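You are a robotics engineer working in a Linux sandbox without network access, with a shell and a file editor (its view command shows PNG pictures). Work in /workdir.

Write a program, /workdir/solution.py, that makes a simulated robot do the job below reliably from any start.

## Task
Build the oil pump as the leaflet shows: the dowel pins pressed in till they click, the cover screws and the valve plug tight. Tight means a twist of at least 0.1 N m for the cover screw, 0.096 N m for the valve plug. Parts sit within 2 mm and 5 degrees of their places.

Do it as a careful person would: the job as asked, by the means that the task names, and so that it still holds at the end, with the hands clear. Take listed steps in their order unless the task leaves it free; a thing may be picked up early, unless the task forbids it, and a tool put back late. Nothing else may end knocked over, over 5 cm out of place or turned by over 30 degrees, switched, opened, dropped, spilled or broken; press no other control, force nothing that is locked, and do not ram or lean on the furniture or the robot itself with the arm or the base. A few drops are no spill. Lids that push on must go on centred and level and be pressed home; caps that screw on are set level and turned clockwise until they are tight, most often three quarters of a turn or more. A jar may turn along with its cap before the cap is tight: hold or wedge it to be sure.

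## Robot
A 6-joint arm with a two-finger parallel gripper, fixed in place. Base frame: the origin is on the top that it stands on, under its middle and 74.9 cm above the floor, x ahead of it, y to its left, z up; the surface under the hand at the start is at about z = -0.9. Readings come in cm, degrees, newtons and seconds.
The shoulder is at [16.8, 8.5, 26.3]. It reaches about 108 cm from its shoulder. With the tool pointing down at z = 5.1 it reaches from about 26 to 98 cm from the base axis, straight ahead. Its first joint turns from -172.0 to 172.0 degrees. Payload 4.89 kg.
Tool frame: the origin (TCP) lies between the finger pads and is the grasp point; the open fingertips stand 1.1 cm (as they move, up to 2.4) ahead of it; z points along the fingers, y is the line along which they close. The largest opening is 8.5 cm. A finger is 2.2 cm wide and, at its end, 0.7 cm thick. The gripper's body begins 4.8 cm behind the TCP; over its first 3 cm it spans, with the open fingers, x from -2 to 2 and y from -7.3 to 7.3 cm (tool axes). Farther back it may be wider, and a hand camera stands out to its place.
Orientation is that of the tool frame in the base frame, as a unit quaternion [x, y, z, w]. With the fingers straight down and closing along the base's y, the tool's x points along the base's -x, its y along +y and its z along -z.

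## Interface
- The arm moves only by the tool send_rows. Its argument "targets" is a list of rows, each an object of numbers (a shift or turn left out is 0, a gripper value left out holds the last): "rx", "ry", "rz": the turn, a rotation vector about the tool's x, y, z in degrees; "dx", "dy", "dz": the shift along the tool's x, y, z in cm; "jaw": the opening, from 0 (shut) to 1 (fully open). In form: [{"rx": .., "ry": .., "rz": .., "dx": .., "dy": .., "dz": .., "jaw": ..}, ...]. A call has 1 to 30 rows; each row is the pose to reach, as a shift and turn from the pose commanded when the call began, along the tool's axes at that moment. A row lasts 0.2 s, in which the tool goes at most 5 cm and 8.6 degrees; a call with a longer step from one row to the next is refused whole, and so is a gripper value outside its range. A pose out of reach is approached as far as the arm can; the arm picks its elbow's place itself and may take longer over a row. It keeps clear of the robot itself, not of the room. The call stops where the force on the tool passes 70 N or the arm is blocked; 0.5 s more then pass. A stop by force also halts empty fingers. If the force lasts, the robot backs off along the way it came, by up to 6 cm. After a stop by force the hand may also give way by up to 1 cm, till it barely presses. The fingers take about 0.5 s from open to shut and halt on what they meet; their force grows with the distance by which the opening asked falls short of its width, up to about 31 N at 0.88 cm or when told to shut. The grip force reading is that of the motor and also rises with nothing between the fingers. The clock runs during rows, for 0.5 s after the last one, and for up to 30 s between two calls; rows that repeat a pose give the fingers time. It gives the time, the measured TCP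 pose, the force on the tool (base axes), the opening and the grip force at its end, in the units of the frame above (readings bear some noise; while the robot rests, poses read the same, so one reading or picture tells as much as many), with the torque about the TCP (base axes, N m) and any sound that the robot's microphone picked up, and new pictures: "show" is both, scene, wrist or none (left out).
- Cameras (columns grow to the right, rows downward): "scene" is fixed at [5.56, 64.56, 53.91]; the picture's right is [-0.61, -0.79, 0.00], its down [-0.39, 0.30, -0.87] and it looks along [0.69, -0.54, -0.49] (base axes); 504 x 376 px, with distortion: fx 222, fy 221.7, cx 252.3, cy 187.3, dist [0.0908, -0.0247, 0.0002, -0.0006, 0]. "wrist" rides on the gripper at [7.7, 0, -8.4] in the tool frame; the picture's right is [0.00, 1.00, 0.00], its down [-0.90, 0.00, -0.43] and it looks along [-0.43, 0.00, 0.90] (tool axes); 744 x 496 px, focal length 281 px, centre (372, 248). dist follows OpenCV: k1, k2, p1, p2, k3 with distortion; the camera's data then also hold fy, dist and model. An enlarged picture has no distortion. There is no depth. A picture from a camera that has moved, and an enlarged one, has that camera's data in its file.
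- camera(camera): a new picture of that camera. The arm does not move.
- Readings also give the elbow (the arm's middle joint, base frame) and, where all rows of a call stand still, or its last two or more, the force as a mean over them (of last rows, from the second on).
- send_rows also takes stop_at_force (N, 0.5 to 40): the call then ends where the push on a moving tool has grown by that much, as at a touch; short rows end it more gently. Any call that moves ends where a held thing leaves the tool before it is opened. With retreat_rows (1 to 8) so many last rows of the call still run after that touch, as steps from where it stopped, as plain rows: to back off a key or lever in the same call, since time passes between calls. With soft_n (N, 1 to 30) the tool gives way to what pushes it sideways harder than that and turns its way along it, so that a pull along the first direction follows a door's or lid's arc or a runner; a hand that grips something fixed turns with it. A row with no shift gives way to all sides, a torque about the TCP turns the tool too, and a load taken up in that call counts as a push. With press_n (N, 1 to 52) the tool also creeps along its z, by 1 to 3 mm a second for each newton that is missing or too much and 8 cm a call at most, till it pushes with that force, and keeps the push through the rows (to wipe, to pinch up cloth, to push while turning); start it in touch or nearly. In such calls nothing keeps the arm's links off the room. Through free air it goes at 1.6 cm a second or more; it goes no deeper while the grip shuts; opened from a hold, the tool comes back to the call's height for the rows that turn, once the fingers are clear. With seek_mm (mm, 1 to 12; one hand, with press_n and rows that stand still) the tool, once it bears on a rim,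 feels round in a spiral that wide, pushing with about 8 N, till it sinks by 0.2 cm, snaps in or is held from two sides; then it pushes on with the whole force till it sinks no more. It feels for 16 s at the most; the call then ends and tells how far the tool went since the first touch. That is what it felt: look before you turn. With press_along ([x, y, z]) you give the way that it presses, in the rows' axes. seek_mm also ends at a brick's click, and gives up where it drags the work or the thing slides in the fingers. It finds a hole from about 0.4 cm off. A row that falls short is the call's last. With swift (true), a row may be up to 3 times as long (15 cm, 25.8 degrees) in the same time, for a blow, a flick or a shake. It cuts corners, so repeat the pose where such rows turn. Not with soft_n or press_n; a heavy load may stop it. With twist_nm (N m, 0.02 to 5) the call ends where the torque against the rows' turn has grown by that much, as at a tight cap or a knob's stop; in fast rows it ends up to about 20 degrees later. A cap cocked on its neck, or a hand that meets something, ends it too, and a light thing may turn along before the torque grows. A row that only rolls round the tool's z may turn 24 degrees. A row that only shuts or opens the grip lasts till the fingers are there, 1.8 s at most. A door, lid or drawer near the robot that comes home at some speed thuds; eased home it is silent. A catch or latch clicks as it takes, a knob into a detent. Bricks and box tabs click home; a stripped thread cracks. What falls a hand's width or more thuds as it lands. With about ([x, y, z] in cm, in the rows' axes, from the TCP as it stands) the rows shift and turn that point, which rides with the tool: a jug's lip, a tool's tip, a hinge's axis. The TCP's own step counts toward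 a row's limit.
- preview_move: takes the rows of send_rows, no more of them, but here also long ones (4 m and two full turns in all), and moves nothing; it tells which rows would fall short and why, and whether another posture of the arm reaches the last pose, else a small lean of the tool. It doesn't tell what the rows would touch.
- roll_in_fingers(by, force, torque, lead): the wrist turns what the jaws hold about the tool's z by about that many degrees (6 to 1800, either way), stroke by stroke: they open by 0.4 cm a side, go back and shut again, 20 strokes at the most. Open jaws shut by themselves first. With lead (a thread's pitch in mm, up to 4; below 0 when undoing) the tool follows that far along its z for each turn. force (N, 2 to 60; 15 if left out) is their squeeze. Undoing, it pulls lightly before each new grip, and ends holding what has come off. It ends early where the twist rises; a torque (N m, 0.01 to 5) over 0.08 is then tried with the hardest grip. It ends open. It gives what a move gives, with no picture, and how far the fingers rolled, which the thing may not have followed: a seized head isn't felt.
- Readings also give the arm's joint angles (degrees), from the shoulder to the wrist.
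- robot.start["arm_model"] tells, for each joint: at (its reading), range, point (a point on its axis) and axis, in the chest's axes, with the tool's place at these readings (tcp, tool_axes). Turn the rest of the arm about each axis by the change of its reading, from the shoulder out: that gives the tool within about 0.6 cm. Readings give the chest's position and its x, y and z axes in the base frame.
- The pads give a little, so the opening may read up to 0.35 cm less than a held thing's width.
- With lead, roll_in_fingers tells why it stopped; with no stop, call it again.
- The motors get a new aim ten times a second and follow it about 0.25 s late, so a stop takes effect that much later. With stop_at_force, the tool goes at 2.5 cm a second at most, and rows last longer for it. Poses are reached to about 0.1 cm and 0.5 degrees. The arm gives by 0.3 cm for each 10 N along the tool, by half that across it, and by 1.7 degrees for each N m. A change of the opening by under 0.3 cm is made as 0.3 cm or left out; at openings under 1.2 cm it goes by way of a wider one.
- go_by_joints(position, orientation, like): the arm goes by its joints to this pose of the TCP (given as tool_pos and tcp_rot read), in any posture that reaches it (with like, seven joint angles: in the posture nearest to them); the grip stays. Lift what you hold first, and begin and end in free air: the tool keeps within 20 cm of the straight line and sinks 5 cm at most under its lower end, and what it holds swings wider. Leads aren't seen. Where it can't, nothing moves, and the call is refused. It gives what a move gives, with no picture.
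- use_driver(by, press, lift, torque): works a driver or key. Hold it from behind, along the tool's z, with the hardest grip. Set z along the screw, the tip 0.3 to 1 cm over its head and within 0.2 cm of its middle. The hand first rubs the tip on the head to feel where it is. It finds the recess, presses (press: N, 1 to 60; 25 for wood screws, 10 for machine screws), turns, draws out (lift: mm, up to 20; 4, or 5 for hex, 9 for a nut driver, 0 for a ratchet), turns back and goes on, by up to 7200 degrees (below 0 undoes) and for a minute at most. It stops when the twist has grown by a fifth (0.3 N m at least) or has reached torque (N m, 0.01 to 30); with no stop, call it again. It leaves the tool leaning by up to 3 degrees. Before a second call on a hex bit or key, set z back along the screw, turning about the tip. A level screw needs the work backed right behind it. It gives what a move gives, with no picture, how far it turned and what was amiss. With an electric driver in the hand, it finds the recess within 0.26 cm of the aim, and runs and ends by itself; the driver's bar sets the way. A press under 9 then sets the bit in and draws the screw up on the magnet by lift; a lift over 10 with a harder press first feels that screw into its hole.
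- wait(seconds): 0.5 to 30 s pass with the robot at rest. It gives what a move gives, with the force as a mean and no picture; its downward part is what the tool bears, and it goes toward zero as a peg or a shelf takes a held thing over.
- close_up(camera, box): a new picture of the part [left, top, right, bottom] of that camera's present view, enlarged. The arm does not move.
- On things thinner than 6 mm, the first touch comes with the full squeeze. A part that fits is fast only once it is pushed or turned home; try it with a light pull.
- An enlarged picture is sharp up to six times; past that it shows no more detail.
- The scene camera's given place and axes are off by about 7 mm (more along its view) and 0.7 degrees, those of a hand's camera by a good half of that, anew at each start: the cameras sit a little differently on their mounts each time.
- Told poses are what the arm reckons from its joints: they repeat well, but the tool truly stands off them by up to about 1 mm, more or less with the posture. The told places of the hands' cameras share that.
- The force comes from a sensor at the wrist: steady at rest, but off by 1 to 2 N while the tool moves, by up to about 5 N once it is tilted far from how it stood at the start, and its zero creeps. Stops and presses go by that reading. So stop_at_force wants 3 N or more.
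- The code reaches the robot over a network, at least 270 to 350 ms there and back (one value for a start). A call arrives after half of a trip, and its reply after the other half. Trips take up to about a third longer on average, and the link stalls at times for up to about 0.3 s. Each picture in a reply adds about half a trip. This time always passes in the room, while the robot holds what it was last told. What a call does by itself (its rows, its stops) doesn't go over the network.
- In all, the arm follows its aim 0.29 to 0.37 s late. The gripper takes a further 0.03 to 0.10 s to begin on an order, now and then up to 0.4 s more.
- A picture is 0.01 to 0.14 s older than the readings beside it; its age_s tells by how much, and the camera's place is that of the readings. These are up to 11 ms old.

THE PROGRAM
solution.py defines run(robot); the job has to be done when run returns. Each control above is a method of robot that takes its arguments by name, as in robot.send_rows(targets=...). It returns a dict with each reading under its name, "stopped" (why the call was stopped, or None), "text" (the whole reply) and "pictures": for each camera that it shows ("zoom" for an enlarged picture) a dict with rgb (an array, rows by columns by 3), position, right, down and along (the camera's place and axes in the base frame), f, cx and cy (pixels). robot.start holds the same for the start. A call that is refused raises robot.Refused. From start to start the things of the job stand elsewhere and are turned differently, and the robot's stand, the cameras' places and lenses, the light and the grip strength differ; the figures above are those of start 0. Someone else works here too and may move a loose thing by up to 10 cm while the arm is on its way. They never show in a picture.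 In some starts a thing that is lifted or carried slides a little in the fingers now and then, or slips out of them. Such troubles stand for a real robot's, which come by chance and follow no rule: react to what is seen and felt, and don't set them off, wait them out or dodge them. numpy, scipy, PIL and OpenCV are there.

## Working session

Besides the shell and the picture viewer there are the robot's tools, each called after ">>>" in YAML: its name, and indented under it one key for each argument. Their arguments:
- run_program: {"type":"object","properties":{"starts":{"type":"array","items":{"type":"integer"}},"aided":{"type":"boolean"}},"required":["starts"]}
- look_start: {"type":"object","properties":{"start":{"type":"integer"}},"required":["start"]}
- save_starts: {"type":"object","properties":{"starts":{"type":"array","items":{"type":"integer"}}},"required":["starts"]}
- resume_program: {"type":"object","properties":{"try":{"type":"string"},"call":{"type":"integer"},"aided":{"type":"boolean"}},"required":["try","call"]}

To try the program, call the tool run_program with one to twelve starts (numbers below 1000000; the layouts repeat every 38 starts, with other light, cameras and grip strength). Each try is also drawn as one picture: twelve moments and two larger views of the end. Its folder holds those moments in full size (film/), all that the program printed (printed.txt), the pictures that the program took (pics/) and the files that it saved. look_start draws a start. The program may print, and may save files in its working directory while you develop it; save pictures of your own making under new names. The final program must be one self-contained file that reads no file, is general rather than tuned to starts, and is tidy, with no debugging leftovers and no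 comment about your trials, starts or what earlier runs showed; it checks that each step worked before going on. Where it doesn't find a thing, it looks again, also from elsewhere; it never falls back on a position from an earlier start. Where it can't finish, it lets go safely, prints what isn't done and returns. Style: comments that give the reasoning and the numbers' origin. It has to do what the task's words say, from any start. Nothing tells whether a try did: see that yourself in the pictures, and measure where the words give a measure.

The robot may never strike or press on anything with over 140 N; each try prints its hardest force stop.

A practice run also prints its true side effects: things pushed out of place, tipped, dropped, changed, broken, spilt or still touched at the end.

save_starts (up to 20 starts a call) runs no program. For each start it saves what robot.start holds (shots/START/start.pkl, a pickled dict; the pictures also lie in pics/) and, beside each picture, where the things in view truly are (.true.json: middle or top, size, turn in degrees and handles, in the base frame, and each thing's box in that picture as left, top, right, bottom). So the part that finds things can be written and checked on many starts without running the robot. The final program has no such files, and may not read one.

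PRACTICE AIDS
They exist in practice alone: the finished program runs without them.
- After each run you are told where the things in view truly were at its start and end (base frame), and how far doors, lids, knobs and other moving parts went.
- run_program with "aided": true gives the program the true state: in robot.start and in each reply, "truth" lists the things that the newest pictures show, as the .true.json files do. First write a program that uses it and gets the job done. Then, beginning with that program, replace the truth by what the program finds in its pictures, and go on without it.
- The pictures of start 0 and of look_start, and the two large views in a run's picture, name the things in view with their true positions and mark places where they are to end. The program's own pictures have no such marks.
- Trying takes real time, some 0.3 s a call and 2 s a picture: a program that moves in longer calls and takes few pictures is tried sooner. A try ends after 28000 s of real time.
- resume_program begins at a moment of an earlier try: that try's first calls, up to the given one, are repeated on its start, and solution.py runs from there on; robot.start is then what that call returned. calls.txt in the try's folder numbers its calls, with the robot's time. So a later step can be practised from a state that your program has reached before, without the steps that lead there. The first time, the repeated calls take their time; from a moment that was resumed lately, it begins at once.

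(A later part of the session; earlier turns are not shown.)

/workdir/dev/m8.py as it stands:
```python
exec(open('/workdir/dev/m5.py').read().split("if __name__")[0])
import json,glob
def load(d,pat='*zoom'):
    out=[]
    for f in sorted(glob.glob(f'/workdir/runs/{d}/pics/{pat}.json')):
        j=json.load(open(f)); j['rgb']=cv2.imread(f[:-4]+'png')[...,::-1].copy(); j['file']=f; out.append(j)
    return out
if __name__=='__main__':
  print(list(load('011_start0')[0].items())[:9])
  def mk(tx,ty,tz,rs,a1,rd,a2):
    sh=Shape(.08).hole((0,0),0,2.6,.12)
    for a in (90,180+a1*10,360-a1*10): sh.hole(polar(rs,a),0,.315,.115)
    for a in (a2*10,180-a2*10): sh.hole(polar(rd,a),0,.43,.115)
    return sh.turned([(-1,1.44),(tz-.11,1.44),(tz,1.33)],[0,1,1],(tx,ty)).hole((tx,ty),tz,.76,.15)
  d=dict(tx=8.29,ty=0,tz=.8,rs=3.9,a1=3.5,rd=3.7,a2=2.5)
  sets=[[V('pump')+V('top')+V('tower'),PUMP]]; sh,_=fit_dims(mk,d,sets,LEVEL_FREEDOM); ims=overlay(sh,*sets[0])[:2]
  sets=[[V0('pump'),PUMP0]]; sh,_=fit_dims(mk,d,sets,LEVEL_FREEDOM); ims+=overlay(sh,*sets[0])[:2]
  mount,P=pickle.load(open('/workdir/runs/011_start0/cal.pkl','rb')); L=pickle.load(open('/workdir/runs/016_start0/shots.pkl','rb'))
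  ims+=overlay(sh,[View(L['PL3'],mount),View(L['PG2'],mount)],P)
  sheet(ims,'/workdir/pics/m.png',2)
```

```bash
cd /workdir && cat src/30_vision.py
```

```text
# ------------------------------------------------------------------------------------------------
# Pictures, and fitting edge models to them
# ------------------------------------------------------------------------------------------------

DIRECTIONS = 12  # edge directions that a template tells apart, 15 degrees each


def nudged(pose, change):
    """The pose turned (change[:3]) and shifted (change[3:]) along its own axes."""
    return pose @ frame(change[3:6], turn(change[:3])[:3, :3])


class View:
    """One picture of the hand camera, with the camera's pose corrected by the mount's error."""

    def __init__(self, picture, mount, hand=None):
        self.rgb = np.asarray(picture["rgb"], np.float32)
        self.told = frame(picture["position"],
                          np.c_[picture["right"], picture["down"], picture["along"]])
        self.focal = picture["f"]
        self.centre = np.array([picture["cx"], picture["cy"]]) - 0.5  # as array indices
        self.remount(mount)
        self.usable = np.ones(self.rgb.shape[:2], np.uint8)
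        for corners in hand or []:  # the links of the hand, which hide what lies behind them
            pixels = np.clip(self.project(corners), -2e4, 2e4)
            cv2.fillConvexPoly(self.usable, cv2.convexHull(np.int32(pixels)), 0)

    def remount(self, mount):
        self.pose = self.told @ mount
        self.eye = place_of(self.pose)

    def project(self, points, pose=None):
        pose = self.pose if pose is None else pose
        local = (np.asarray(points, float) - pose[:3, 3]) @ pose[:3, :3]
        return self.centre + self.focal * local[..., :2] / np.maximum(local[..., 2:], 0.1)

    def ray(self, pixel):
        return unit(self.pose[:3, :3] @ np.r_[(np.asarray(pixel) - self.centre) / self.focal, 1])

    def on_level(self, pixel, z):
        ray = self.ray(pixel)
        return self.eye + ray * (z - self.eye[2]) / ray[2]

    def scale_at(self, point):
        """Pixels per cm."""
        return self.focal / ((point - self.eye) @ axis_of(self.pose))

    def shows(self, points):
        pixels = np.rint(self.project(points)).astype(int)
        inside = np.clip(pixels, 3, np.array(self.usable.shape[::-1]) - 4)
        return (inside == pixels).all(-1) & (self.usable[inside[..., 1], inside[..., 0]] > 0)

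    def colours(self, points, blur=0.0):
        """The picture's colours at a 2-D array of points."""
        pixels = self.project(points).astype(np.float32)
        rgb = cv2.GaussianBlur(self.rgb, (0, 0), blur) if blur > 0.4 else self.rgb
        return cv2.remap(rgb, pixels[..., 0], pixels[..., 1], cv2.INTER_LINEAR,
                         borderMode=cv2.BORDER_REPLICATE)


def edge_field(rgb, usable, blur=0.9):
    """Twice the direction of the colour gradient, as a complex number whose size goes from 0 in
    plain grain to 1 on any clear edge, so that light and contrast do not matter."""
    rgb = cv2.GaussianBlur(rgb, (0, 0), blur)
    across, along = (cv2.Scharr(rgb, cv2.CV_32F, i, 1 - i) / 32 for i in (1, 0))
    energy = (across ** 2 + along ** 2).sum(2)
    grain = np.percentile(energy[usable], 30) if usable.any() else 1.0
    floor = 10 * grain + (0.035 * (rgb.mean(2) + 25)) ** 2
    return ((across + 1j * along) ** 2).sum(2) / (energy + floor) * usable


class TopView:
    """A view redrawn on a level plane, in which a level shift of a thing is a plain shift."""

    def __init__(self, view, origin, reach, scale):
        self.view, self.origin, self.scale = view, origin, scale
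        self.half = np.ceil(np.broadcast_to(reach, 2) * scale).astype(int)
        xs, ys = np.meshgrid(*(np.arange(-h, h + 1) / scale for h in self.half))
        self.points = carried(origin, np.dstack([xs, ys, 0 * xs]))
        self.rgb = view.colours(self.points, 0.4 * view.focal / (view.eye - place_of(origin))[2] / scale)
        self.usable = ndimage.binary_erosion(view.shows(self.points), iterations=2)

    def pixel(self, points):
        eye, points = carried(inverse(self.origin), self.view.eye), carried(inverse(self.origin), points)
        flat = eye + (points - eye) * eye[2] / (eye[2] - points[..., 2:])
        return flat[..., :2] * self.scale + self.half

    def responses(self):
        """For each direction, how well each pixel agrees with an edge of that direction."""
        field = edge_field(self.rgb, self.usable)
        size = np.abs(field)
        maps = []
        for k in range(DIRECTIONS):
            agree = (field * np.exp(-2j * np.pi * k / DIRECTIONS)).real / (size + 1e-6)
            exact = np.float32(size * np.maximum(agree, 0) ** 2)
            maps.append(0.6 * cv2.dilate(exact, np.ones((3, 3))) + 0.4 * exact)
        maps = np.array(maps)
        return maps - 0.5 * maps.mean(0)  # clutter, which agrees with any direction, counts less


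def search(shape, views, origin, reach, scale, attitudes, keep=6):
    """The best poses of a shape within reach (x, y) of the level frame origin, as (score, pose).

    attitudes lists (rotation, heights): each rotation is tried at its heights above origin."""
    reach = np.broadcast_to(reach, 2)
    size = length(shape.edges(origin, views[0].eye)[0]).max()
    tallest = max(max(np.abs(heights)) for _, heights in attitudes)
    tops = [TopView(view, origin, 1.1 * reach + 1.6 * size + tallest + 0.5, scale) for view in views]
    responses = [top.responses() for top in tops]
    xs, ys = (np.arange(-int(r * scale), int(r * scale) + 1) / scale for r in reach)
    found = []
    for rotation, heights in attitudes:
        pose = origin @ shift(z=np.mean(heights)) @ rotation
        total = np.zeros((len(heights), len(ys), len(xs)), np.float32)
        for top, response in zip(tops, responses):
            points, ways, weights = shape.edges(pose, top.view.eye)
            if not len(points):
                continue
            pick = np.linspace(0, len(points) - 1, min(len(points), 130)).astype(int)
            points, ways, weights = points[pick], ways[pick], np.float32(weights[pick])
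            pixels = top.pixel(carried(pose, points))
            tangent = top.pixel(carried(pose, points + 0.01 * ways)) - pixels
            normal = np.arctan2(tangent[:, 0], -tangent[:, 1])
            direction = np.rint(normal / np.pi * DIRECTIONS).astype(int) % DIRECTIONS
            ends = top.pixel(carried(origin, [[[xs[i], ys[i], z] for i in (0, -1)] for z in heights]))
            low = np.floor(ends.min((0, 1))).astype(int)
            window = np.ceil(ends.max((0, 1))).astype(int) - low + 1
            windows = sliding_window_view(response, window[::-1], (1, 2))
            at = np.rint(pixels - top.pixel(place_of(pose))).astype(int) + low
            at = np.clip(at, 0, np.array(windows.shape[2:0:-1]) - 1)
            scores = np.tensordot(weights / weights.sum(), windows[direction, at[:, 1], at[:, 0]], 1)
            for k, (first, last) in enumerate(ends - low + 0.5):
                rows = np.linspace(first[1], last[1], len(ys)).astype(int)
                total[k] += scores[rows][:, np.linspace(first[0], last[0], len(xs)).astype(int)]
        k, row, column = np.unravel_index(total.argmax(), total.shape)
        found.append((total.max() / len(views), origin @ shift(xs[column], ys[row], heights[k]) @ rotation))
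    best = []
    for score, pose in sorted(found, key=lambda item: -item[0]):
        if all(length(place_of(pose) - place_of(other)) > 6 / scale
               or length(turn_vector(inverse(other) @ pose)) > 17 for _, other in best):
            best.append((score, pose))
        if len(best) == keep:
            break
    return best


def find_edges(view, shape, pose, within):
    """Looks across each model edge, within so many cm, for the nearest clear edge in the picture.

    Gives the model points, the pixels found, the edges' normals in the picture, the model's
    weights and how clear each find is (0 to 1)."""
    points, ways, weights = shape.edges(pose, view.eye)
    shown = view.shows(carried(pose, points))
    points, ways, weights = points[shown], ways[shown], weights[shown]
    pixels = view.project(carried(pose, points))
    if not len(points):
        return points, pixels, pixels, weights, weights
    tangent = unit(view.project(carried(pose, points + 0.01 * ways)) - pixels)
    normal = np.c_[-tangent[:, 1], tangent[:, 0]]
    span = max(2.0, within * view.scale_at(place_of(pose)))
    offsets = np.arange(-np.ceil(span) - 4, np.ceil(span) + 5)
    line = pixels[:, None] + offsets[:, None] * normal[:, None]
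    strips = []
    for aside in (-3, -1.5, 0, 1.5, 3):
        where = np.float32(line + aside * tangent[:, None])
        strips.append(cv2.remap(view.rgb, where[..., 0], where[..., 1], cv2.INTER_LINEAR,
                                borderMode=cv2.BORDER_REPLICATE))
    strip = np.mean(strips, 0)
    slope = length(ndimage.gaussian_filter1d(strip, 1.1, axis=1, order=1))
    askew = length(ndimage.gaussian_filter1d(strips[4] + strips[3] - strips[1] - strips[0], 1.1, axis=1)) / 9
    floor = 2.5 * np.percentile(slope, 15).clip(0, 0.6) + 0.012 * (strip.mean(2) + 25)
    clear = slope ** 2 / (slope ** 2 + floor ** 2 + 4 * askew ** 2)
    peak = (slope >= np.roll(slope, 1, 1)) & (slope > np.roll(slope, -1, 1)) & (np.abs(offsets) <= span + 0.5)
    merit = peak * clear * slope ** 0.25 * np.exp(-(offsets / span) ** 2)
    row, k = np.arange(len(points)), merit.argmax(1).clip(1, len(offsets) - 2)
    before, at, after = slope[row, k - 1], slope[row, k], slope[row, k + 1]
    offset = offsets[k] + (0.5 * (before - after) / np.minimum(before - 2 * at + after, -1e-6)).clip(-1, 1)
    return points, pixels + offset[:, None] * normal, normal, weights, clear[row, k] * peak[row, k]


LEVEL_FREEDOM = [2, 3, 4, 5]   # of (turn about x, y, z, shift along x, y, z): a thing that stands
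ROUND_FREEDOM = [0, 1, 3, 4, 5]
FULL_FREEDOM = [0, 1, 2, 3, 4, 5]


def refine(shape, views, pose, freedom, ranges=(0.16, 0.1, 0.06, 0.04, 0.04), with_mount=False):
    """Moves the pose till the model's edges lie on the pictures' edges (robust Gauss-Newton).

    With with_mount, the camera's mount is fitted too and the views are corrected for it."""
    free = list(freedom) + (list(range(6, 12)) if with_mount else [])
    for within in ranges:
        finds = [find_edges(view, shape, pose, within) for view in views]
        trust = np.concatenate([weights * clear for *_, weights, clear in finds])
        if trust.sum() < 8:
            break

        def misses(change):
            trial = nudged(pose, change)
            return np.concatenate([
                ((view.project(carried(trial, points), nudged(view.pose, change[6:])) - pixels)
                 * normal).sum(1) / view.scale_at(place_of(pose))
                for view, (points, pixels, normal, _, _) in zip(views, finds)])

        miss = misses(np.zeros(12))
        slopes = np.array([(misses(np.eye(12)[i] * 1e-3) - miss) / 1e-3 for i in free]).T
        damping = np.diag([2e-5 if i % 6 < 3 else 2e-2 for i in free]) * (0.01 if with_mount else 1)
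        step = np.zeros(len(free))
        for tolerance in (1.0, 0.5, 0.35, 0.35):
            weight = trust / (1 + ((miss + slopes @ step) / (tolerance * within)) ** 2) ** 2
            step = -np.linalg.solve(slopes.T @ (slopes * weight[:, None]) + damping,
                                    slopes.T @ (weight * miss))
        change = np.zeros(12)
        change[free] = step
        pose = nudged(pose, change)
        if with_mount:
            mount = nudged(np.linalg.inv(views[0].told) @ views[0].pose, change[6:])
            for view in views:
                view.remount(mount)
    return pose


def agreement(shape, views, pose, within=0.035):
    """The share of the model's edges that the pictures show at their places."""
    got = wanted = 0.0
    for view in views:
        points, pixels, _, weights, clear = find_edges(view, shape, pose, within)
        span = max(1.5, within * view.scale_at(place_of(pose)))
        miss = length(pixels - view.project(carried(pose, points))) / span
        got += (weights * clear * np.exp(-miss ** 4)).sum()
        wanted += max(weights.sum(), 0.6 * shape.edges(pose, view.eye)[2].sum())
    return got / max(wanted, 1e-6)
```

```bash
cd /workdir && cat exp/base2.py exp/base3.py
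```

```text
import pickle
np.set_printoptions(precision=3,suppress=True,linewidth=170)
CAMERA=frame((7.725,-0.036,-8.472),np.c_[(0,1,0),(-0.90274,0,-0.43019),(-0.43019,0,0.90274)])
class Arm:
    def __init__(s,robot):
        s.robot=robot; s.note(robot.start); s.aim=s.pose
    def note(s,r):
        s.reply=r; s.pose=frame(r['tool_pos'],Rotation.from_quat(r['tcp_rot']).as_matrix()); s.force=np.array(r['ft_force']); return r
    def send(s,poses,jaw=None,**kw):
        for i in range(0,len(poses),30):
            rows=[]
            for p in poses[i:i+30]:
                st=inverse(s.aim)@p
                row=dict(zip(('dx','dy','dz','rx','ry','rz'),map(float,np.r_[place_of(st),turn_vector(st)])))
                if jaw is not None: row['jaw']=jaw/8.5
                rows.append(row)
            r=s.note(s.robot.send_rows(targets=rows,**kw)); s.aim=p
            if r['stopped'] or 'press_n' in kw or 'soft_n' in kw: s.aim=s.pose
            if abs(s.err()).max()>1: print('SHORT',s.err(),r['text'][-300:]); s.aim=s.pose
            if r['stopped']: break
        return r
    def go(s,pose,step=4,**kw): return s.send(straight(s.aim,pose,step),**kw)
    def err(s,pose=None):
        pose=s.aim if pose is None else pose
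        return np.r_[place_of(s.pose)-place_of(pose),turn_vector(s.pose@inverse(pose))]
    def jaw(s,w,n=1): return s.send([s.aim]*n,jaw=w)
def look_pose(target,yaw,tilt,dist):
    T=hand_down((0,0,0),yaw,tilt); C=T@CAMERA
    return moved(T,np.array(target)-axis_of(C)*dist-place_of(C))
def zoom(a,P,width):
    d=carried(inverse(a.pose@CAMERA),P); u,v=np.array([372,248])+281.2*d[:2]/d[2]
    w=min(744,max(124,281.2*width/d[2])); h=w*2/3
    l=min(max(0,u-w/2),744-w); t=min(max(0,v-h/2),496-h)
    pic=a.robot.close_up(camera='wrist',box=[int(l),int(t),int(l+w),int(t+h)])['pictures']['zoom']
    pic['tool']=a.pose; pic['aim']=a.aim; pic['opening']=a.reply['opening']
    return pic
from scipy.optimize import least_squares
SCREWS=[polar(3.9,a) for a in(90,215,325)]; DOWELS=[polar(3.7,a) for a in(25,155)]
def star5(r_root,d,r_lobe):
    a=np.radians(np.arange(0,360,3.)); rel=np.radians(wrap(np.degrees(a),72)); disc=r_lobe**2-(d*np.sin(rel))**2
    r=np.where(disc>0,np.minimum(r_root,d*np.cos(rel)-np.sqrt(abs(disc))),r_root); return np.c_[r*np.cos(a),r*np.sin(a)]
def star4():
    t=np.linspace(0,2*np.pi,96,endpoint=False); r=1.232-.296*np.cos(4*t)+.055*np.cos(8*t); return np.c_[r*np.cos(t),r*np.sin(t)]
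def flange():
    P=np.vstack([circle(.97,c) for c in SCREWS+DOWELS]+[circle(3.58)]); return P[ConvexHull(P).vertices]
SH={}
SH['dw']=Shape(.07).turned([(-1.14,.28),(-.93,.4),(.93,.4),(1.14,.28)],[1,0,0,1])
SH['sc']=Shape(.07).turned([(-1.13,.19),(-1.01,.29),(.7,.29)],[.5,0,0]).turned([(.7,.556),(1.01,.556),(1.13,.45)],[1,0,.5]).drawn(circle(.3),1.13)
SH['PL']=Shape(.07).turned([(-1.03,.595),(-.88,.72),(-.48,.72),(.48,.72),(.88,.72),(1.03,.595)],[1,.3,1,1,.3,1])
SH['SP']=Shape(.07).turned([(-1.06,.56),(-1,.61),(1,.61),(1.06,.56)],[0,0,0,0]).drawn(circle(.42),1.02)
SH['PG']=Shape(.09).turned([(-1.08,.7),(-.96,.8),(-.28,.8)],[1,0,0]).turned([(-.28,1.19),(-.04,1.19)]).loft([(-.04,circle(1.14,count=6)),(1.02,circle(1.14,count=6)),(1.08,inset(circle(1.14,count=6),.06))],cornered=True)
SH['IR']=Shape(.1).turned([(-2.87,.46),(-2.64,.615),(-1.2,.615)],[1,0,0]).turned([(1.2,.615),(2.64,.615),(2.87,.46)],[1,0,1]).loft([(-1.2,inset(star4(),.1)),(-1.1,star4()),(1.1,star4()),(1.2,inset(star4(),.1))])
SH['OR']=Shape(.15).turned([(-1.21,2.47),(-1.1,2.575),(1.1,2.575),(1.21,2.47)]).loft([(1.13,star5(1.97,2.28,.945)),(1.21,star5(2.05,2.28,.865))],hollow=True)
SH['CV']=Shape(.15).loft([(0,flange()),(.57,flange()),(.65,inset(flange(),.08))]).turned([(.65,1.43),(2.7,1.43),(2.91,1.22)],centre=(.28,0))
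for p in SCREWS: SH['CV'].hole(p,.65,.36,.085)
for p in DOWELS: SH['CV'].hole(p,.65,.46,.085)
SH['top']=Shape(.08).hole((0,0),0,2.6,.12)
for p in SCREWS: SH['top'].hole(p,0,.315,.115)
for p in DOWELS: SH['top'].hole(p,0,.43,.115)
SH['tower']=Shape(.08).turned([(-1,1.44),(.69,1.44),(.8,1.33)],[0,1,1]).hole((0,0),.8,.76,.15)
def tip(o): return 1.07+np.sqrt(5.715**2-(o/2-.52)**2)-4.33
SHOTS={}
def snap(a,name,P,w):
    SHOTS[name]=zoom(a,P,w); pickle.dump(SHOTS,open('shots.pkl','wb')); return SHOTS[name]
def yaw_of(T): return heading(np.cross(UP,T[:3,1]))%360
def travel(a,T,z=16,**kw):
    p0=a.aim; 
    if place_of(p0)[2]<z: p0=moved(p0,(0,0,z-place_of(p0)[2]))
    p1=moved(T,(0,0,max(0,z-place_of(T)[2])))
    mid=hand_down((place_of(p0)+place_of(p1))/2,(yaw_of(p0)+yaw_of(p1))/2)
    way=[a.aim,p0]+([mid] if abs(yaw_of(p0)-yaw_of(p1))>60 else [])+[p1,T]
    r=a.send([q for u,v in zip(way,way[1:]) for q in straight(u,v)]+[T],**kw)
    if r['stopped'] or abs(a.err(T)).max()>1: print('TRAVEL',r['stopped'],a.err(T))
def calibrate(a,P):
    cal=[]
    for y,t in ((180,25),(90,0),(130,50),(230,-5),(270,40)):
        travel(a,look_pose(place_of(P),y,t,19),10); cal.append(View(zoom(a,place_of(P),14),np.eye(4)))
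    sh=SH['top']
    pp=[search(sh,[v],P,1.2,14,[(turn(UP,k),np.array([0.])) for k in(-2,-1,0,1,2)])[0][1] for v in cal]
    K=np.array(SCREWS+DOWELS)
    def f(x): return np.r_[np.concatenate([(v.project(carried(nudged(P,np.r_[0,0,x[6:]]),K),nudged(v.pose,x[:6]))-v.project(carried(p,K))).ravel() for v,p in zip(cal,pp)]),x[:6]*3]
    x=least_squares(f,np.zeros(10)).x
    for v in cal: v.remount(nudged(np.eye(4),x[:6]))
    P=refine(sh,cal,nudged(P,np.r_[0,0,x[6:]]),LEVEL_FREEDOM,(.1,.06,.05,.04,.04,.04),True); mount=np.linalg.inv(cal[0].told)@cal[0].pose
    print('pump',place_of(P),heading(P[:3,0]),place_of(mount),turn_vector(mount),agreement(sh,cal,P))
    a.mount=mount; a.P=P; pickle.dump((mount,P),open('cal.pkl','wb'))
HS=np.array([-.1,0,.1])
def locate(a,n,c,att,fr,w=7,looks=((150,0),(210,45),(250,10))):
    V=[]
    for y,t in looks:
        travel(a,look_pose(c,y,t,23),10); V.append(View(zoom(a,c,w),a.mount))
    s,p=search(SH[n],V,frame(c),1.2,12 if n in('CV','OR') else 20,att)[0]; p=refine(SH[n],V,p,fr)
    print('found',n,round(s,2),place_of(p),axis_of(p),round(heading(p[:3,0]),1),round(agreement(SH[n],V,p),2)); return p
def ups(per,st): return [(turn(UP,k),HS) for k in np.arange(0,per,st)]
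def lies(per,el=0): return [(turn(UP,k)@turn(Y,90-el),HS) for k in np.arange(0,per,10)]
def say(a,tag,name=None):
    r=a.reply; extra=[l for l in r['text'].split('\n') if l.split(':')[0] not in('time','tool_pos','tcp_rot','ft_force','wrist_torque','opening','finger_force','joint angles','elbow','chest position','chest axes',"joints allow a turn about the tool's z of",'truth')]
    print(tag,carried(inverse(a.P),r['tool_pos']).round(2),r['ft_force'],r['wrist_torque'],r['opening'],r['finger_force'],' | '.join(e[:60] for e in extra))
def truth(a,name,P=None):
    r=a.robot.camera(camera='wrist'); T=r['truth']; T=T['things'] if isinstance(T,dict) and 'things' in T else T
    for t in T:
        if t['name']==name and length(carried(inverse(a.P),t['centre']))<12: print('   truth',name,carried(inverse(a.P),t['centre']).round(2),'yaw',round(t['yaw']-heading(a.P[:3,0])),'tilt',t['tilt'])
def resume(robot,d='011_start0'):
    a=Arm(robot); a.mount,a.P=pickle.load(open(f'/workdir/runs/{d}/cal.pkl','rb')); return a
def lift(a,h):
    a.go(moved(a.aim,(0,0,h)),step=1); a.send([a.aim]); a.aim=a.pose
def pick_lying(a,p,tilt,back,w,floor=-.93,clear=.08,name=None):
    """p: z axis points to the rear end"""
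    ax=-axis_of(p); G=hand_down((0,0,0),heading(ax),tilt); C=place_of(p)-ax*back; C[2]=floor+clear; G=moved(G,C-carried(G,(-1.1,0,tip(w))))
    travel(a,moved(G,(0,0,3)),jaw=w+1.4); a.go(G,step=.3,stop_at_force=5); a.jaw(0); say(a,'grip')
    held=inverse(a.pose)@p; held[1,3]=0; a.go(moved(G,(0,0,3)),step=1)
    if name: snap(a,name,place_of(a.pose@held),6)
    return held
def upright(held,yaw,where,h):
    z=axis_of(held); T=hand_down((0,0,0),yaw,np.degrees(np.arctan2(z[0],-z[2]))); return moved(T,where-carried(T@held,(0,0,-h)))
def rows(a,R,**kw):
    r=a.note(a.robot.send_rows(targets=R,**kw))
    if r['stopped']: a.aim=a.aim@turn(UP,turn_vector(inverse(a.aim)@a.pose)[2])
    else: a.aim=a.aim@turn(UP,R[-1].get('rz',0))
    return r
```

```bash
cd /workdir && for f in e8 e9 e10 e11 e12 e13; do echo "## $f"; cat exp/$f.py; done
```

```text
## e8
def run(robot):
    a=Arm(robot); a.go(hand_down((45,-10,34),180))
    calibrate(a,level([57.8,-10.7,5.16],130)); P=a.P
    # outer rotor
    p=locate(a,'OR',[73.5,-28.9,3.15],ups(72,3),LEVEL_FREEDOM,9)
    G=hand_down(place_of(p)+(0,0,1.21-.9+tip(5.15)),180); travel(a,moved(G,(0,0,3)),jaw=6.4); a.go(G,step=1); a.jaw(4.2); say(a,'grip OR')
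    held=inverse(a.pose)@p
    seat=min((P@shift(z=-1.25)@turn(UP,72*k) for k in range(5)),key=lambda s:abs(wrap(yaw_of(s@inverse(held))-180)))
    T=seat@inverse(held); travel(a,moved(T,(0,0,3))); snap(a,'OR1',place_of(a.pose@held),12)
    a.go(moved(T,(0,0,1.1)),step=.2,stop_at_force=6); say(a,'insert'); a.jaw(6); say(a,'open'); travel(a,look_pose(place_of(P),180,25,19),10); snap(a,'OR2',place_of(P),12); truth(a,'outer rotor')
    o=locate(a,'OR',place_of(seat),ups(72,3),LEVEL_FREEDOM,9); yo=wrap(heading((inverse(P)@o)[:3,0]),72); print('outer yaw',yo,place_of(inverse(P)@o))
    # inner rotor
    p=locate(a,'IR',[46.1,-8,1.98],ups(90,4),LEVEL_FREEDOM,10)
    G=hand_down(place_of(p)+(0,0,1.5+tip(1.23)),180); travel(a,moved(G,(0,0,3)),jaw=2.6); a.go(G,step=1); a.jaw(0); say(a,'grip IR')
    held=inverse(a.pose)@p; held[1,3]=0
    seat=min((P@shift(.29,0,-1.25)@turn(UP,1.25*yo+90*k) for k in range(4)),key=lambda s:abs(wrap(yaw_of(s@inverse(held))-180)))
    T=seat@inverse(held); travel(a,moved(T,(0,0,5)),18); snap(a,'IR1',place_of(a.pose@held),12)
    a.go(moved(T,(0,0,-.3)),step=.2,stop_at_force=6); say(a,'insert'); print('expected',place_of(inverse(P)@T)); a.jaw(3); say(a,'open'); travel(a,look_pose(place_of(P),180,25,19),10); snap(a,'IR2',place_of(P),12); truth(a,'inner rotor')
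    # dowel
    p=locate(a,'dw',[60.7,2.5,-.53],lies(180),ROUND_FREEDOM,5)
    ax=axis_of(p)*np.sign(-axis_of(p)[0]); ax[2]=0; ax=unit(ax)  # insertion direction: toward -x -y
    p=frame(place_of(p))@turn(UP,heading(ax))@turn(Y,-90)
    G=hand_down((0,0,0),heading(ax),50); C=place_of(p)-ax*.6; C[2]=-.93+.08; G=moved(G,C-carried(G,(-1.1,0,tip(.8))))
    print('tool z',axis_of(G),'corner',carried(G,(-1.1,0,2.45)),carried(G,(1.1,0,2.45)))
    travel(a,moved(G,(0,0,3)),jaw=2.2); a.go(G,step=.3,stop_at_force=5); say(a,'down'); snap(a,'dw0',place_of(p),6); a.jaw(0); say(a,'grip dw')
    held=inverse(a.pose)@p; held[1,3]=0; a.go(moved(G,(0,0,3)),step=1); snap(a,'dw1',place_of(a.pose@held),6)
    out=heading(P[:3,:3]@DOWELS[0]); T=hand_down((0,0,0),out,-40); T=moved(T,carried(P,DOWELS[0])-carried(T@held,(0,0,-1.14))); print('axis',axis_of(T@held))
    travel(a,moved(T,(0,0,.5))); snap(a,'dw2',place_of(a.pose@held),6)
    a.go(moved(T,(0,0,-1.2)),step=.15,stop_at_force=5); say(a,'insert'); print('depth',place_of(T)[2]-place_of(a.pose)[2]); snap(a,'dw3',place_of(a.pose@held),6)
    a.jaw(2.2); say(a,'open'); snap(a,'dw4',place_of(a.pose@held),6); truth(a,'dowel pin')
    T=hand_down(carried(P,DOWELS[0])+(0,0,2.43+2.4),180); travel(a,T,12); a.jaw(0); snap(a,'dw5',carried(P,DOWELS[0]),7)
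    a.go(moved(T,(0,0,-2)),step=.15,stop_at_force=4); say(a,'touch')
    for f in (10,20,30,40,50):
        a.send([a.aim]*5,press_n=f); say(a,f'press {f}')
    a.go(T); snap(a,'dw6',carried(P,DOWELS[0]),7); truth(a,'dowel pin')
## e9
def run(robot):
    a=resume(robot); P=a.P; lift(a,4); truth(a,'dowel pin')
    att=[(turn(UP,k)@turn(Y,90-e),np.array([-.2,0,.2])) for k in np.arange(0,360,12) for e in(10,25,40)]
    p=locate(a,'dw',[64.7,-8.9,0],att,ROUND_FREEDOM,5,((40,10),(60,45),(130,15)))
    if axis_of(p)[0]<0: p=p@turn(X,180)
    # move it to open table first
    G=hand_down(place_of(p)+(0,0,2.45-.15),heading(-axis_of(p)))@shift(-.9,0,0); travel(a,moved(G,(0,0,3)),jaw=2.2); a.go(G,step=.3,stop_at_force=5); say(a,'down'); snap(a,'d0',place_of(p),6); a.jaw(0); say(a,'grip')
    held=inverse(a.pose)@p; held[1,3]=0; lift(a,3); snap(a,'d1',place_of(a.pose@held),6)
    z=axis_of(held); T=hand_down((0,0,0),180,np.degrees(np.arctan2(-z[2],-z[0]))); T=moved(T,np.array([72,5,-.45])-place_of(T@held)); print('axis',axis_of(T@held))
    travel(a,moved(T,(0,0,2))); a.go(T,step=.2,stop_at_force=4); say(a,'put'); a.jaw(2.2); lift(a,3)
    p=locate(a,'dw',[72,5,-.53],lies(180),ROUND_FREEDOM,5)
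    if axis_of(p)[0]>0: p=p@turn(X,180)
    p=p@turn(X,180)
    held=pick_lying(a,p,45,.6,.8,name='d2')
    T=upright(held,heading(P[:3,:3]@DOWELS[1]),carried(P,DOWELS[1]),1.14)
    travel(a,moved(T,(0,0,.5))); a.go(moved(T,(0,0,-1.2)),step=.15,stop_at_force=5); say(a,'insert'); print('depth',place_of(T)[2]-place_of(a.pose)[2]); snap(a,'dw3',place_of(a.pose@held),6)
    a.jaw(2.2); snap(a,'dw4',place_of(a.pose@held),6); truth(a,'dowel pin')
    T=hand_down(carried(P,DOWELS[1])+(0,0,2.43+2.4),180); travel(a,T,12); a.jaw(0)
    a.go(moved(T,(0,0,-2)),step=.15,stop_at_force=4); say(a,'touch')
    for f in (10,14,18,22,30,40,50):
        a.send([a.aim]*5,press_n=f); say(a,f'press {f}')
        if 'snap' in a.reply['text']: print({k:v for k,v in a.reply.items() if k not in('text','truth','pictures')}); break
    lift(a,3); a.jaw(5); snap(a,'dw6',carried(P,DOWELS[1]),7); truth(a,'dowel pin')
    # cover
    p=locate(a,'CV',[58.4,-31.9,-.9],ups(360,3),LEVEL_FREEDOM,15,((150,0),(100,45),(170,10)))
    G=hand_down(carried(p,(.28,0,1.3+tip(2.86))),180); travel(a,moved(G,(0,0,3)),jaw=4.2); a.go(G,step=1); a.jaw(0); say(a,'grip CV')
    held=inverse(a.pose)@p; T=P@inverse(held); travel(a,moved(T,(0,0,2.2))); snap(a,'CV1',place_of(a.pose@held),16)
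    a.go(moved(T,(0,0,-.4)),step=.15,stop_at_force=8); say(a,'insert'); print('expected',place_of(inverse(P)@T)); a.jaw(4.2); lift(a,3); travel(a,look_pose(place_of(P),180,25,19),10); snap(a,'CV2',place_of(P),14); truth(a,'pump cover')
    # screw
    p=locate(a,'sc',[55.8,28.5,-.5],lies(360,9),ROUND_FREEDOM,5)
    held=pick_lying(a,p,50,.9,1.1,name='s0')
    T=upright(held,heading(P[:3,:3]@SCREWS[0]),carried(P,SCREWS[0]+(0,0,.65)),1.13)
    travel(a,moved(T,(0,0,.5))); snap(a,'s1',place_of(a.pose@held),6); a.go(moved(T,(0,0,-1.5)),step=.15,stop_at_force=4); say(a,'insert'); print('depth',place_of(T)[2]-place_of(a.pose)[2]); snap(a,'s2',place_of(a.pose@held),6)
    a.jaw(2.2); snap(a,'s3',place_of(a.pose@held),6); truth(a,'cover screw'); lift(a,3)
## e10
def run(robot):
    a=resume(robot); P=a.P
    for n,S,y in (('face',carried(P,(0,-3,0)),0),('rib',carried(P,polar(2.9,215)),125),('hole',carried(P,polar(3.9,215)),125)):
        T=hand_down(S+(0,0,1.3+2.43),(heading(P[:3,0])+y)%180+90); travel(a,moved(T,(0,0,3)),12,jaw=0); a.go(T); a.go(moved(T,(0,0,-1)),step=.08,stop_at_force=4); say(a,n); lift(a,3)
    S=carried(P,SCREWS[0]); T=hand_down(S+(0,0,.65+.15+2.45),heading(P[:3,:3]@SCREWS[0])+55)
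    travel(a,moved(T,(0,0,3)),12,jaw=1.7); a.go(T,step=.3,stop_at_force=5); say(a,'down'); t=a.reply['time']
    for k in range(30):
        r=rows(a,[{'jaw':0}]+[{'rz':22.*i} for i in range(1,6)],twist_nm=.08); 
        print(k,carried(inverse(P),r['tool_pos']).round(2),r['ft_force'],r['wrist_torque'][2],r['opening'],r['stopped'],r.get('heard'))
        if r['stopped'] or r['opening']<.8: break
        rows(a,[{'jaw':.2}]+[{'rz':-22.*i} for i in range(1,6)])
    print(a.reply['time']-t); truth(a,'cover screw'); snap(a,'r',S+(0,0,1),6)
## e11
def curve(a,steps):
    out=[]
    for d in steps:
        r=rows(a,[{'rz':d}]*2); out.append(f"{r['joint angles'][-1]}:{r['wrist_torque'][2]}{r.get('heard','')}")
    print(' '.join(out),r['ft_force'],r['opening'])
def run(robot):
    a=resume(robot); P=a.P
    curve(a,[1]*8+[3]*6); truth(a,'cover screw'); a.jaw(1.7); say(a,'open'); a.jaw(0); curve(a,[0,1,1,1,1,1]); a.jaw(1.7); truth(a,'cover screw'); lift(a,5)
    W=locate(a,'tower',carried(P,(8.29,0,0)),ups(1,1),[3,4,5],8,((130,10),(200,35),(90,30))); print(place_of(inverse(P)@W))
    for n,c,h,w,nm in (('PL',[30.5,8.3,.1],1.03,1.44,'relief plunger'),('SP',[40.3,1.8,.13],1.06,1.22,'relief spring'),('PG',[53.3,16.6,.15],1.08,1.97,'valve plug')):
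        p=locate(a,n,c,ups(60 if n=='PG' else 1,5),LEVEL_FREEDOM if n=='PG' else [3,4,5],7,((130,25),(100,45),(60,15)) if n!='SP' else ((130,25),(110,45),(120,35)))
        y=130 if n!='PG' else 130+wrap(heading(p[:3,0])-130,60)
        if n=='SP': y=40
        G=hand_down(place_of(p)+(0,0,h-(.8 if n!='SP' else .42)+tip(w)),y); travel(a,moved(G,(0,0,3)),jaw=w+1.2); a.go(G,step=.4,stop_at_force=5); a.jaw(0); say(a,'grip')
        held=inverse(a.pose)@p; held[1,3]=0
        T=upright(held,150,carried(W,(0,0,.8)),h); travel(a,moved(T,(0,0,.5)),20); snap(a,n+'1',place_of(a.pose@held),6)
        a.go(moved(T,(0,0,-1.15)),step=.15,stop_at_force=4); say(a,'insert'); print('depth',place_of(T)[2]-place_of(a.pose)[2])
        if n=='PG': snap(a,n+'2',carried(W,(0,0,.8)),6); truth(a,nm); break
        a.jaw(w+1.2); snap(a,n+'2',carried(W,(0,0,.8)),6); travel(a,look_pose(carried(W,(0,0,.8)),150,22,19),10); snap(a,n+'3',carried(W,(0,0,.8)),6); truth(a,nm)
## e12
def run(robot):
    a=resume(robot); P=a.P; D=np.array([33.7,-3.2,7.0])
    for k,(y,t) in enumerate(((180,25),(150,-10),(110,-25),(60,-30),(25,-30),(70,5),(180,55),(230,55),(270,60))):
        travel(a,look_pose(D,y,t,24),20,jaw=8.5); snap(a,f'D{k}',D,14)
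    G=hand_down((33.6,-3.35,9.7-2.8+2.3),148); travel(a,moved(G,(0,0,5)),20,jaw=5.5); a.go(G,step=.5,stop_at_force=5); snap(a,'H0',carried(a.pose,(0,0,3)),14); a.jaw(0); say(a,'grip'); snap(a,'H1',carried(a.pose,(0,0,3)),14)
    a.go(moved(G,(0,0,6)),step=.5,stop_at_force=12); say(a,'lift'); snap(a,'H2',carried(a.pose,(0,0,3)),14); snap(a,'H3',carried(a.pose,(0,0,8)),5)
## e13
def run(robot):
    a=resume(robot); P=a.P
    S=carried(P,SCREWS[0]); top=1.75
    for k in range(6):
        T=hand_down(S+(0,0,top+.6+9.4),180)
        travel(a,T,21 if k==0 else 17); snap(a,f'a{k}',carried(a.pose,(0,0,9)),6); t=a.reply['time']
        r=a.note(robot.use_driver(by=3000,press=10,torque=.2)); a.aim=a.pose; say(a,'drive'); print(r['time']-t,r['joint angles'][-1],axis_of(a.pose)); snap(a,f'b{k}',carried(a.pose,(0,0,9)),6); truth(a,'cover screw')
        if k==0 or r['stopped']: print({k:v for k,v in r.items() if k not in('text','truth','pictures','chest axes','chest position','elbow','joint angles')})
        if r['stopped']: break
```

```bash
cd /workdir && cat dev/m13.py; sed -n 1,60p dev/m5.py; python3 -c "
import json
d=json.load(open('shots/0/pics/000_scene.true.json'))
print(type(d)); 
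T=d['things'] if isinstance(d,dict) and 'things' in d else d
for t in T: print(t)
" | cut -c1-330; ls shots/0 shots/0/pics
```

```text
exec(open('/workdir/dev/m8.py').read().split("if __name__=='__main__':\n  print")[0])
L,F=pickle.load(open('/workdir/runs/020_start0/shots.pkl','rb')); W=[View(p,M) for p in L[:-1]]
def mk(tx,tz,rs,rd,rp,cp,hs,cs,hd,cd,tr,tc,tb,tbc,fs,fd,fc,fch):
    SC=[polar(rs,a) for a in(90,215,325)]; DW=[polar(rd,a) for a in(25,155)]
    Q=np.vstack([circle(fs,c) for c in SC]+[circle(fd,c) for c in DW]+[circle(fc)]); Q=Q[ConvexHull(Q).vertices]
    sh=Shape(.1).loft([(-fch,Q),(0,inset(Q,fch))]).hole((0,0),0,rp,cp)
    for p in SC: sh.hole(p,0,hs,cs)
    for p in DW: sh.hole(p,0,hd,cd)
    return sh.turned([(tz-tc,tr),(tz,tr-tc)],[1,1],(tx,0)).hole((tx,0),tz,tb,tbc)
d=dict(tx=8.07,tz=.78,rs=3.8,rd=3.6,rp=2.53,cp=.12,hs=.31,cs=.11,hd=.42,cd=.11,tr=1.4,tc=.11,tb=.74,tbc=.15,fs=.94,fd=.94,fc=3.48,fch=.1)
sets=[[V('pump')+V('top')+V('tower')+V0('pump')+W,PUMP]]; sh,_=fit_dims(mk,d,sets,LEVEL_FREEDOM,ranges=(.06,.04,.04,.03)); ims=overlay(sh,*sets[0])[1:2]; P=sets[0][1]
def mk(x0,x1,y0,y1,z,zt,c,wx0,wx1,wy0,wy1,wr,wz):
    R=rectangle(x1-x0,y1-y0,((x0+x1)/2,(y0+y1)/2))
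    sh=Shape(.15).loft([(zt,R),(z-c,R),(z,inset(R,c))])
    for x in(wx0,wx1):
        for y in(wy0,wy1): sh.drawn(circle(wr,(x,y)),wz)
    return sh
d=dict(x0=-7.2,x1=11.75,y0=-6,y1=6.5,z=-5.2,zt=-6,c=.15,wx0=-6.1,wx1=10.66,wy0=-4.9,wy1=5.39,wr=.8,wz=-5.08)
sets=[[V('pump')+W,P]]; sh,_=fit_dims(mk,d,sets,[],ranges=(.15,.1,.08,.06,.05)); ims+=overlay(sh,*sets[0])[2:6:3]
def mk(x,z,r,c): return Shape(.06).hole((x,0),z,r,c)
sets=[[V('top')+V0('pump'),P]]; sh,_=fit_dims(mk,dict(x=.285,z=-2.39,r=.64,c=.15),sets,[],ranges=(.06,.05,.04)); ims+=overlay(sh,*sets[0])[1:2]
def box(a,b,h,c): return Shape(.2).loft([(0,rectangle(a,b)),(h-c,rectangle(a,b)),(h,inset(rectangle(a,b),c))],cornered=True)
def mk(a,b,h,c,r1,r2,r3,r4,r5,ch):
    sh=box(a,b,h,c)
    for x,y,r in ((-7.5,2.5,r1),(-2.5,2.5,r1),(2.5,2.5,r2),(7.5,2.5,r3),(-7.5,-2.5,r4),(-2.5,-2.5,r4),(2.5,-2.5,r4),(7.5,-2.5,r5)): sh.hole((x,y),h,r,ch)
    return sh
sets=[[V('SB')+V0('SB'),level([42.2,9.2,-.9],130)]]; sh,_=fit_dims(mk,dict(a=20,b=10,h=1.7,c=.1,r1=.43,r2=.73,r3=.63,r4=.32,r5=.8,ch=.06),sets,LEVEL_FREEDOM,ranges=(.2,.15,.1,.08,.06,.05)); ims+=overlay(sh,*sets[0])[1:2]
def mk(a,b,h,c,x,r,ch): return box(a,b,h,c).hole((x,0),h,r,ch)
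sets=[[V('RB'),level([71.4,-25.8,-.9],123)]]; sh,_=fit_dims(mk,dict(a=16,b=10,h=2.9,c=.1,x=4,r=.65,ch=.06),sets,LEVEL_FREEDOM,ranges=(.2,.15,.1,.08,.06,.05)); ims+=overlay(sh,*sets[0])[1:2]
D=pickle.load(open('/workdir/runs/017_start0/shots.pkl','rb')); DV=[View(D[f'D{k}'],M) for k in range(9)]+[View(S[f'ST{k}'],M) for k in range(2)]+V0('DR')
sets=[[DV,level([33.7,-3.2,-.9],142)]]; sh,_=fit_dims(box,dict(a=9,b=9,h=4.2,c=.1),sets,LEVEL_FREEDOM,ranges=(.2,.15,.1,.08,.06,.05)); ims+=overlay(sh,*sets[0])[9:10]; ST=sets[0][1]
def sq(r,k,e=0):
    t=np.linspace(0,2*np.pi,48,endpoint=False); return circle(1,count=48)*(r*(1+k*(1-np.cos(4*t))/2))[:,None]*[1+e,1-e]
def mk(z0,r0,r1,z2,r2,r3,r4,z5,r5,r6,r7,z8,k):
    return Shape(.15).loft([(z,sq(r,k)) for z,r in ((z0,r0),(z0+.4,r1),(z2,r2),(7.2,r3),(8.3,r4),(z5,r5),(z8-.45,r6),(z8-.15,r7),(z8,.5))],[0,0,1,0,0,1,0,0,0])
sets=[[DV,ST@turn(UP,8)]]; sh,_=fit_dims(mk,dict(z0=5.1,r0=1,r1=1.25,z2=6.1,r2=1.17,r3=1.42,r4=1.58,z5=9.7,r5=1.6,r6=1.45,r7=1.05,z8=10.5,k=.09),sets,FULL_FREEDOM,ranges=(.3,.3,.2,.2,.15,.1,.08,.06,.05)); o=overlay(sh,*sets[0]); ims+=[o[9],o[4]]
sheet(ims,'/workdir/pics/m.png',3,310)
import pickle,time,sys
for f in ('00_head','20_shapes','30_vision'): exec(open(f'/workdir/src/{f}.py').read())
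np.set_printoptions(precision=3,suppress=True,linewidth=170)
from scipy.optimize import least_squares
S=pickle.load(open('/workdir/runs/008_start0/shots.pkl','rb'))
S0=pickle.load(open('/workdir/runs/005_start0/shots.pkl','rb'))
M=nudged(np.eye(4),np.array([0.08,0.15,0.052,0.273,-0.12,0.494])); PUMP=nudged(level([57.8,-10.75,5.13],130.1),np.array([0,0,.116,.035,.016,-.022]))
M0=M; PUMP0=PUMP
def V(n): return [View(S[k],M) for k in S if k[:-1]==n and k!='ST2']
def V0(n): return [View(S0[k],M0) for k in S0 if k[:-1]==n]
def overlay(shape,views,pose):
    ims=[]
    for v in views:
        im=(255*(v.rgb/255.)**.7).astype(np.uint8)
        for u in v.project(carried(pose,shape.edges(pose,v.eye)[0])):
            if abs(u).max()<2000: cv2.circle(im,(int(u[0]*16),int(u[1]*16)),14,(255,0,0),-1,cv2.LINE_AA,4)
        ims.append(im)
    return ims
def sheet(ims,out,cols=3,crop=None):
    if crop: ims=[i[:,372-crop:372+crop] for i in ims]
    ims=list(ims)
    while len(ims)%cols: ims.append(0*ims[0])
    cv2.imwrite(out,np.vstack([np.hstack(ims[i:i+cols]) for i in range(0,len(ims),cols)])[...,::-1])
def fit_dims(make,dims,sets,freedom,fixed=(),ranges=(.1,.08,.06,.04,.04,.03)):
    """sets: [views,pose]; shape derivative by nearest projected edge"""
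    names=[n for n in dims if n not in fixed]; dims=dict(dims)
    from scipy.spatial import cKDTree
    for within in ranges:
        sh=make(**dims); sh.edges(np.eye(4),UP*20)
        alts=[make(**{**dims,n:dims[n]+.005}) for n in names]
        J=[];r=[];w=[]
        for si,(views,pose) in enumerate(sets):
            for v in views:
                P,px,n,wt,cl=find_edges(v,sh,pose,within); s=v.scale_at(place_of(pose))
                f=lambda Q,T:((v.project(carried(T,Q))-px)*n).sum(1)/s
                r0=f(P,pose); j=np.zeros((len(P),len(names)+6*len(sets)))
                for k,a in enumerate(alts):
                    Q,T,_=a.edges(pose,v.eye); d,i=cKDTree(Q).query(P); Qn=Q[i]+T[i]*((P-Q[i])*T[i]).sum(1)[:,None]
                    dd=(f(Qn,pose)-r0)/.005; j[:,k]=np.where(abs(dd)<2.5,dd,0)
                for k in freedom: j[:,len(names)+6*si+k]=(f(P,nudged(pose,np.eye(6)[k]*1e-3))-r0)/1e-3
                J.append(j);r.append(r0);w.append(wt*cl)
        J=np.vstack(J);r=np.concatenate(r);w=np.concatenate(w); st=np.zeros(J.shape[1])
        for tol in(1,.5,.35):
            ww=w/(1+((r+J@st)/(tol*within))**2)**2
            st=-np.linalg.solve(J.T@(J*ww[:,None])+np.diag([.3]*len(names)+[1e-4,1e-4,1e-4,1e-2,1e-2,1e-2]*len(sets)),J.T@(ww*r))
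        for k,n in enumerate(names): dims[n]+=st[k]
        for si,s in enumerate(sets): s[1]=nudged(s[1],st[len(names)+6*si:][:6])
    sh=make(**dims)
    print({k:round(float(v),3) for k,v in dims.items()})
    for views,pose in sets: print('   ',place_of(pose),axis_of(pose),round(heading(pose[:3,0]),1),'agree',round(agreement(sh,views,pose),3))
    return sh,dims
def star5(r_root,d,r_lobe):
    a=np.radians(np.arange(0,360,3.)); rel=np.radians(wrap(np.degrees(a),72)); disc=r_lobe**2-(d*np.sin(rel))**2
    r=np.where(disc>0,np.minimum(r_root,d*np.cos(rel)-np.sqrt(abs(disc))),r_root); return np.c_[r*np.cos(a),r*np.sin(a)]
def star4(R,e,rl):
    t=np.linspace(0,2*np.pi,100,endpoint=False); return inset(np.c_[R*np.cos(t)-e*np.cos(5*t),R*np.sin(t)-e*np.sin(5*t)],rl)
def star4f(a0,a1,a2,a3):
    t=np.linspace(0,2*np.pi,96,endpoint=False); r=a0-a1*np.cos(4*t)+a2*np.cos(8*t)-a3*np.cos(12*t); return np.c_[r*np.cos(t),r*np.sin(t)]
SCREWS=[polar(3.9,a) for a in(90,215,325)]; DOWELS=[polar(3.7,a) for a in(25,155)]
def flange(rs,rd,rc):
<class 'dict'>
{'name': 'outer rotor', 'centre': [73.5, -28.9, 3.2], 'size': [5.0, 4.9, 2.3], 'yaw': 143.0, 'tilt': 0, 'foot_top_z': [2.0, 4.3], 'box': [305, 163, 315, 171]}
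{'name': 'inner rotor', 'centre': [46.1, -8.0, 2.0], 'size': [2.4, 2.4, 5.7], 'yaw': -86.0, 'tilt': 0, 'foot_top_z': [-0.9, 4.8], 'box': [325, 197, 334, 211]}
{'name': 'pump cover', 'centre': [58.0, -32.4, 0.6], 'size': [8.4, 8.2, 2.9], 'yaw': 138.0, 'tilt': 0, 'foot_top_z': [-0.9, 2.0], 'box': [328, 176, 346, 187]}
{'name': 'relief plunger', 'centre': [30.5, 8.3, 0.1], 'size': [1.4, 1.4, 2.0], 'yaw': -161.0, 'tilt': 0, 'foot_top_z': [-0.9, 1.1], 'box': [337, 243, 341, 250]}
{'name': 'relief spring', 'centre': [40.3, 1.8, 0.2], 'size': [1.2, 1.2, 2.1], 'yaw': 131.0, 'tilt': 0, 'foot_top_z': [-0.9, 1.2], 'box': [324, 221, 328, 227]}
{'name': 'dowel pin', 'centre': [60.7, 2.5, -0.5], 'size': [0.8, 0.8, 2.2], 'yaw': -45.0, 'tilt': 90, 'foot_top_z': [-0.9, -0.1]}
{'name': 'cover screw', 'centre': [55.8, 28.5, -0.5], 'size': [1.1, 1.1, 2.2], 'yaw': 174.0, 'tilt': 80, 'foot_top_z': [-1.3, 0.3]}
{'name': 'cover screw', 'centre': [31.1, 21.6, -0.5], 'size': [1.1, 1.1, 2.2], 'yaw': -179.0, 'tilt': 80, 'foot_top_z': [-1.3, 0.3]}
{'name': 'cover screw', 'centre': [28.3, 19.6, -0.5], 'size': [1.1, 1.1, 2.2], 'yaw': 87.0, 'tilt': 80, 'foot_top_z': [-1.3, 0.3]}
{'name': 'valve plug', 'centre': [53.3, 16.6, 0.2], 'size': [2.3, 2.3, 2.1], 'yaw': -84.0, 'tilt': 0, 'foot_top_z': [-0.9, 1.2], 'box': [271, 217, 277, 224]}
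{'name': 'leaflet', 'centre': [32.8, -36.0, 12.4], 'size': [42.0, 19.3, 26.5], 'yaw': 143.0, 'tilt': 0, 'foot_top_z': [-0.9, 25.6], 'box': [352, 127, 485, 236]}
{'name': 'stubby screwdriver', 'centre': [33.5, -3.5, 4.7], 'size': [9.5, 3.6, 3.3], 'yaw': -123.0, 'tilt': 83, 'foot_top_z': [-0.2, 9.7], 'handles': [[33.7, -3.2, 7.3]], 'box': [348, 205, 361, 222]}
{'name': 'screwdriver stand', 'centre': [33.7, -3.2, 1.2], 'size': [9.0, 9.0, 4.2], 'yaw': 142.0, 'tilt': 0, 'foot_top_z': [-0.9, 3.3], 'box': [333, 214, 370, 238]}
shots/0:
pics
start.pkl

shots/0/pics:
000_scene.json
000_scene.png
000_scene.true.json
000_wrist.json
000_wrist.png
000_wrist.true.json
```

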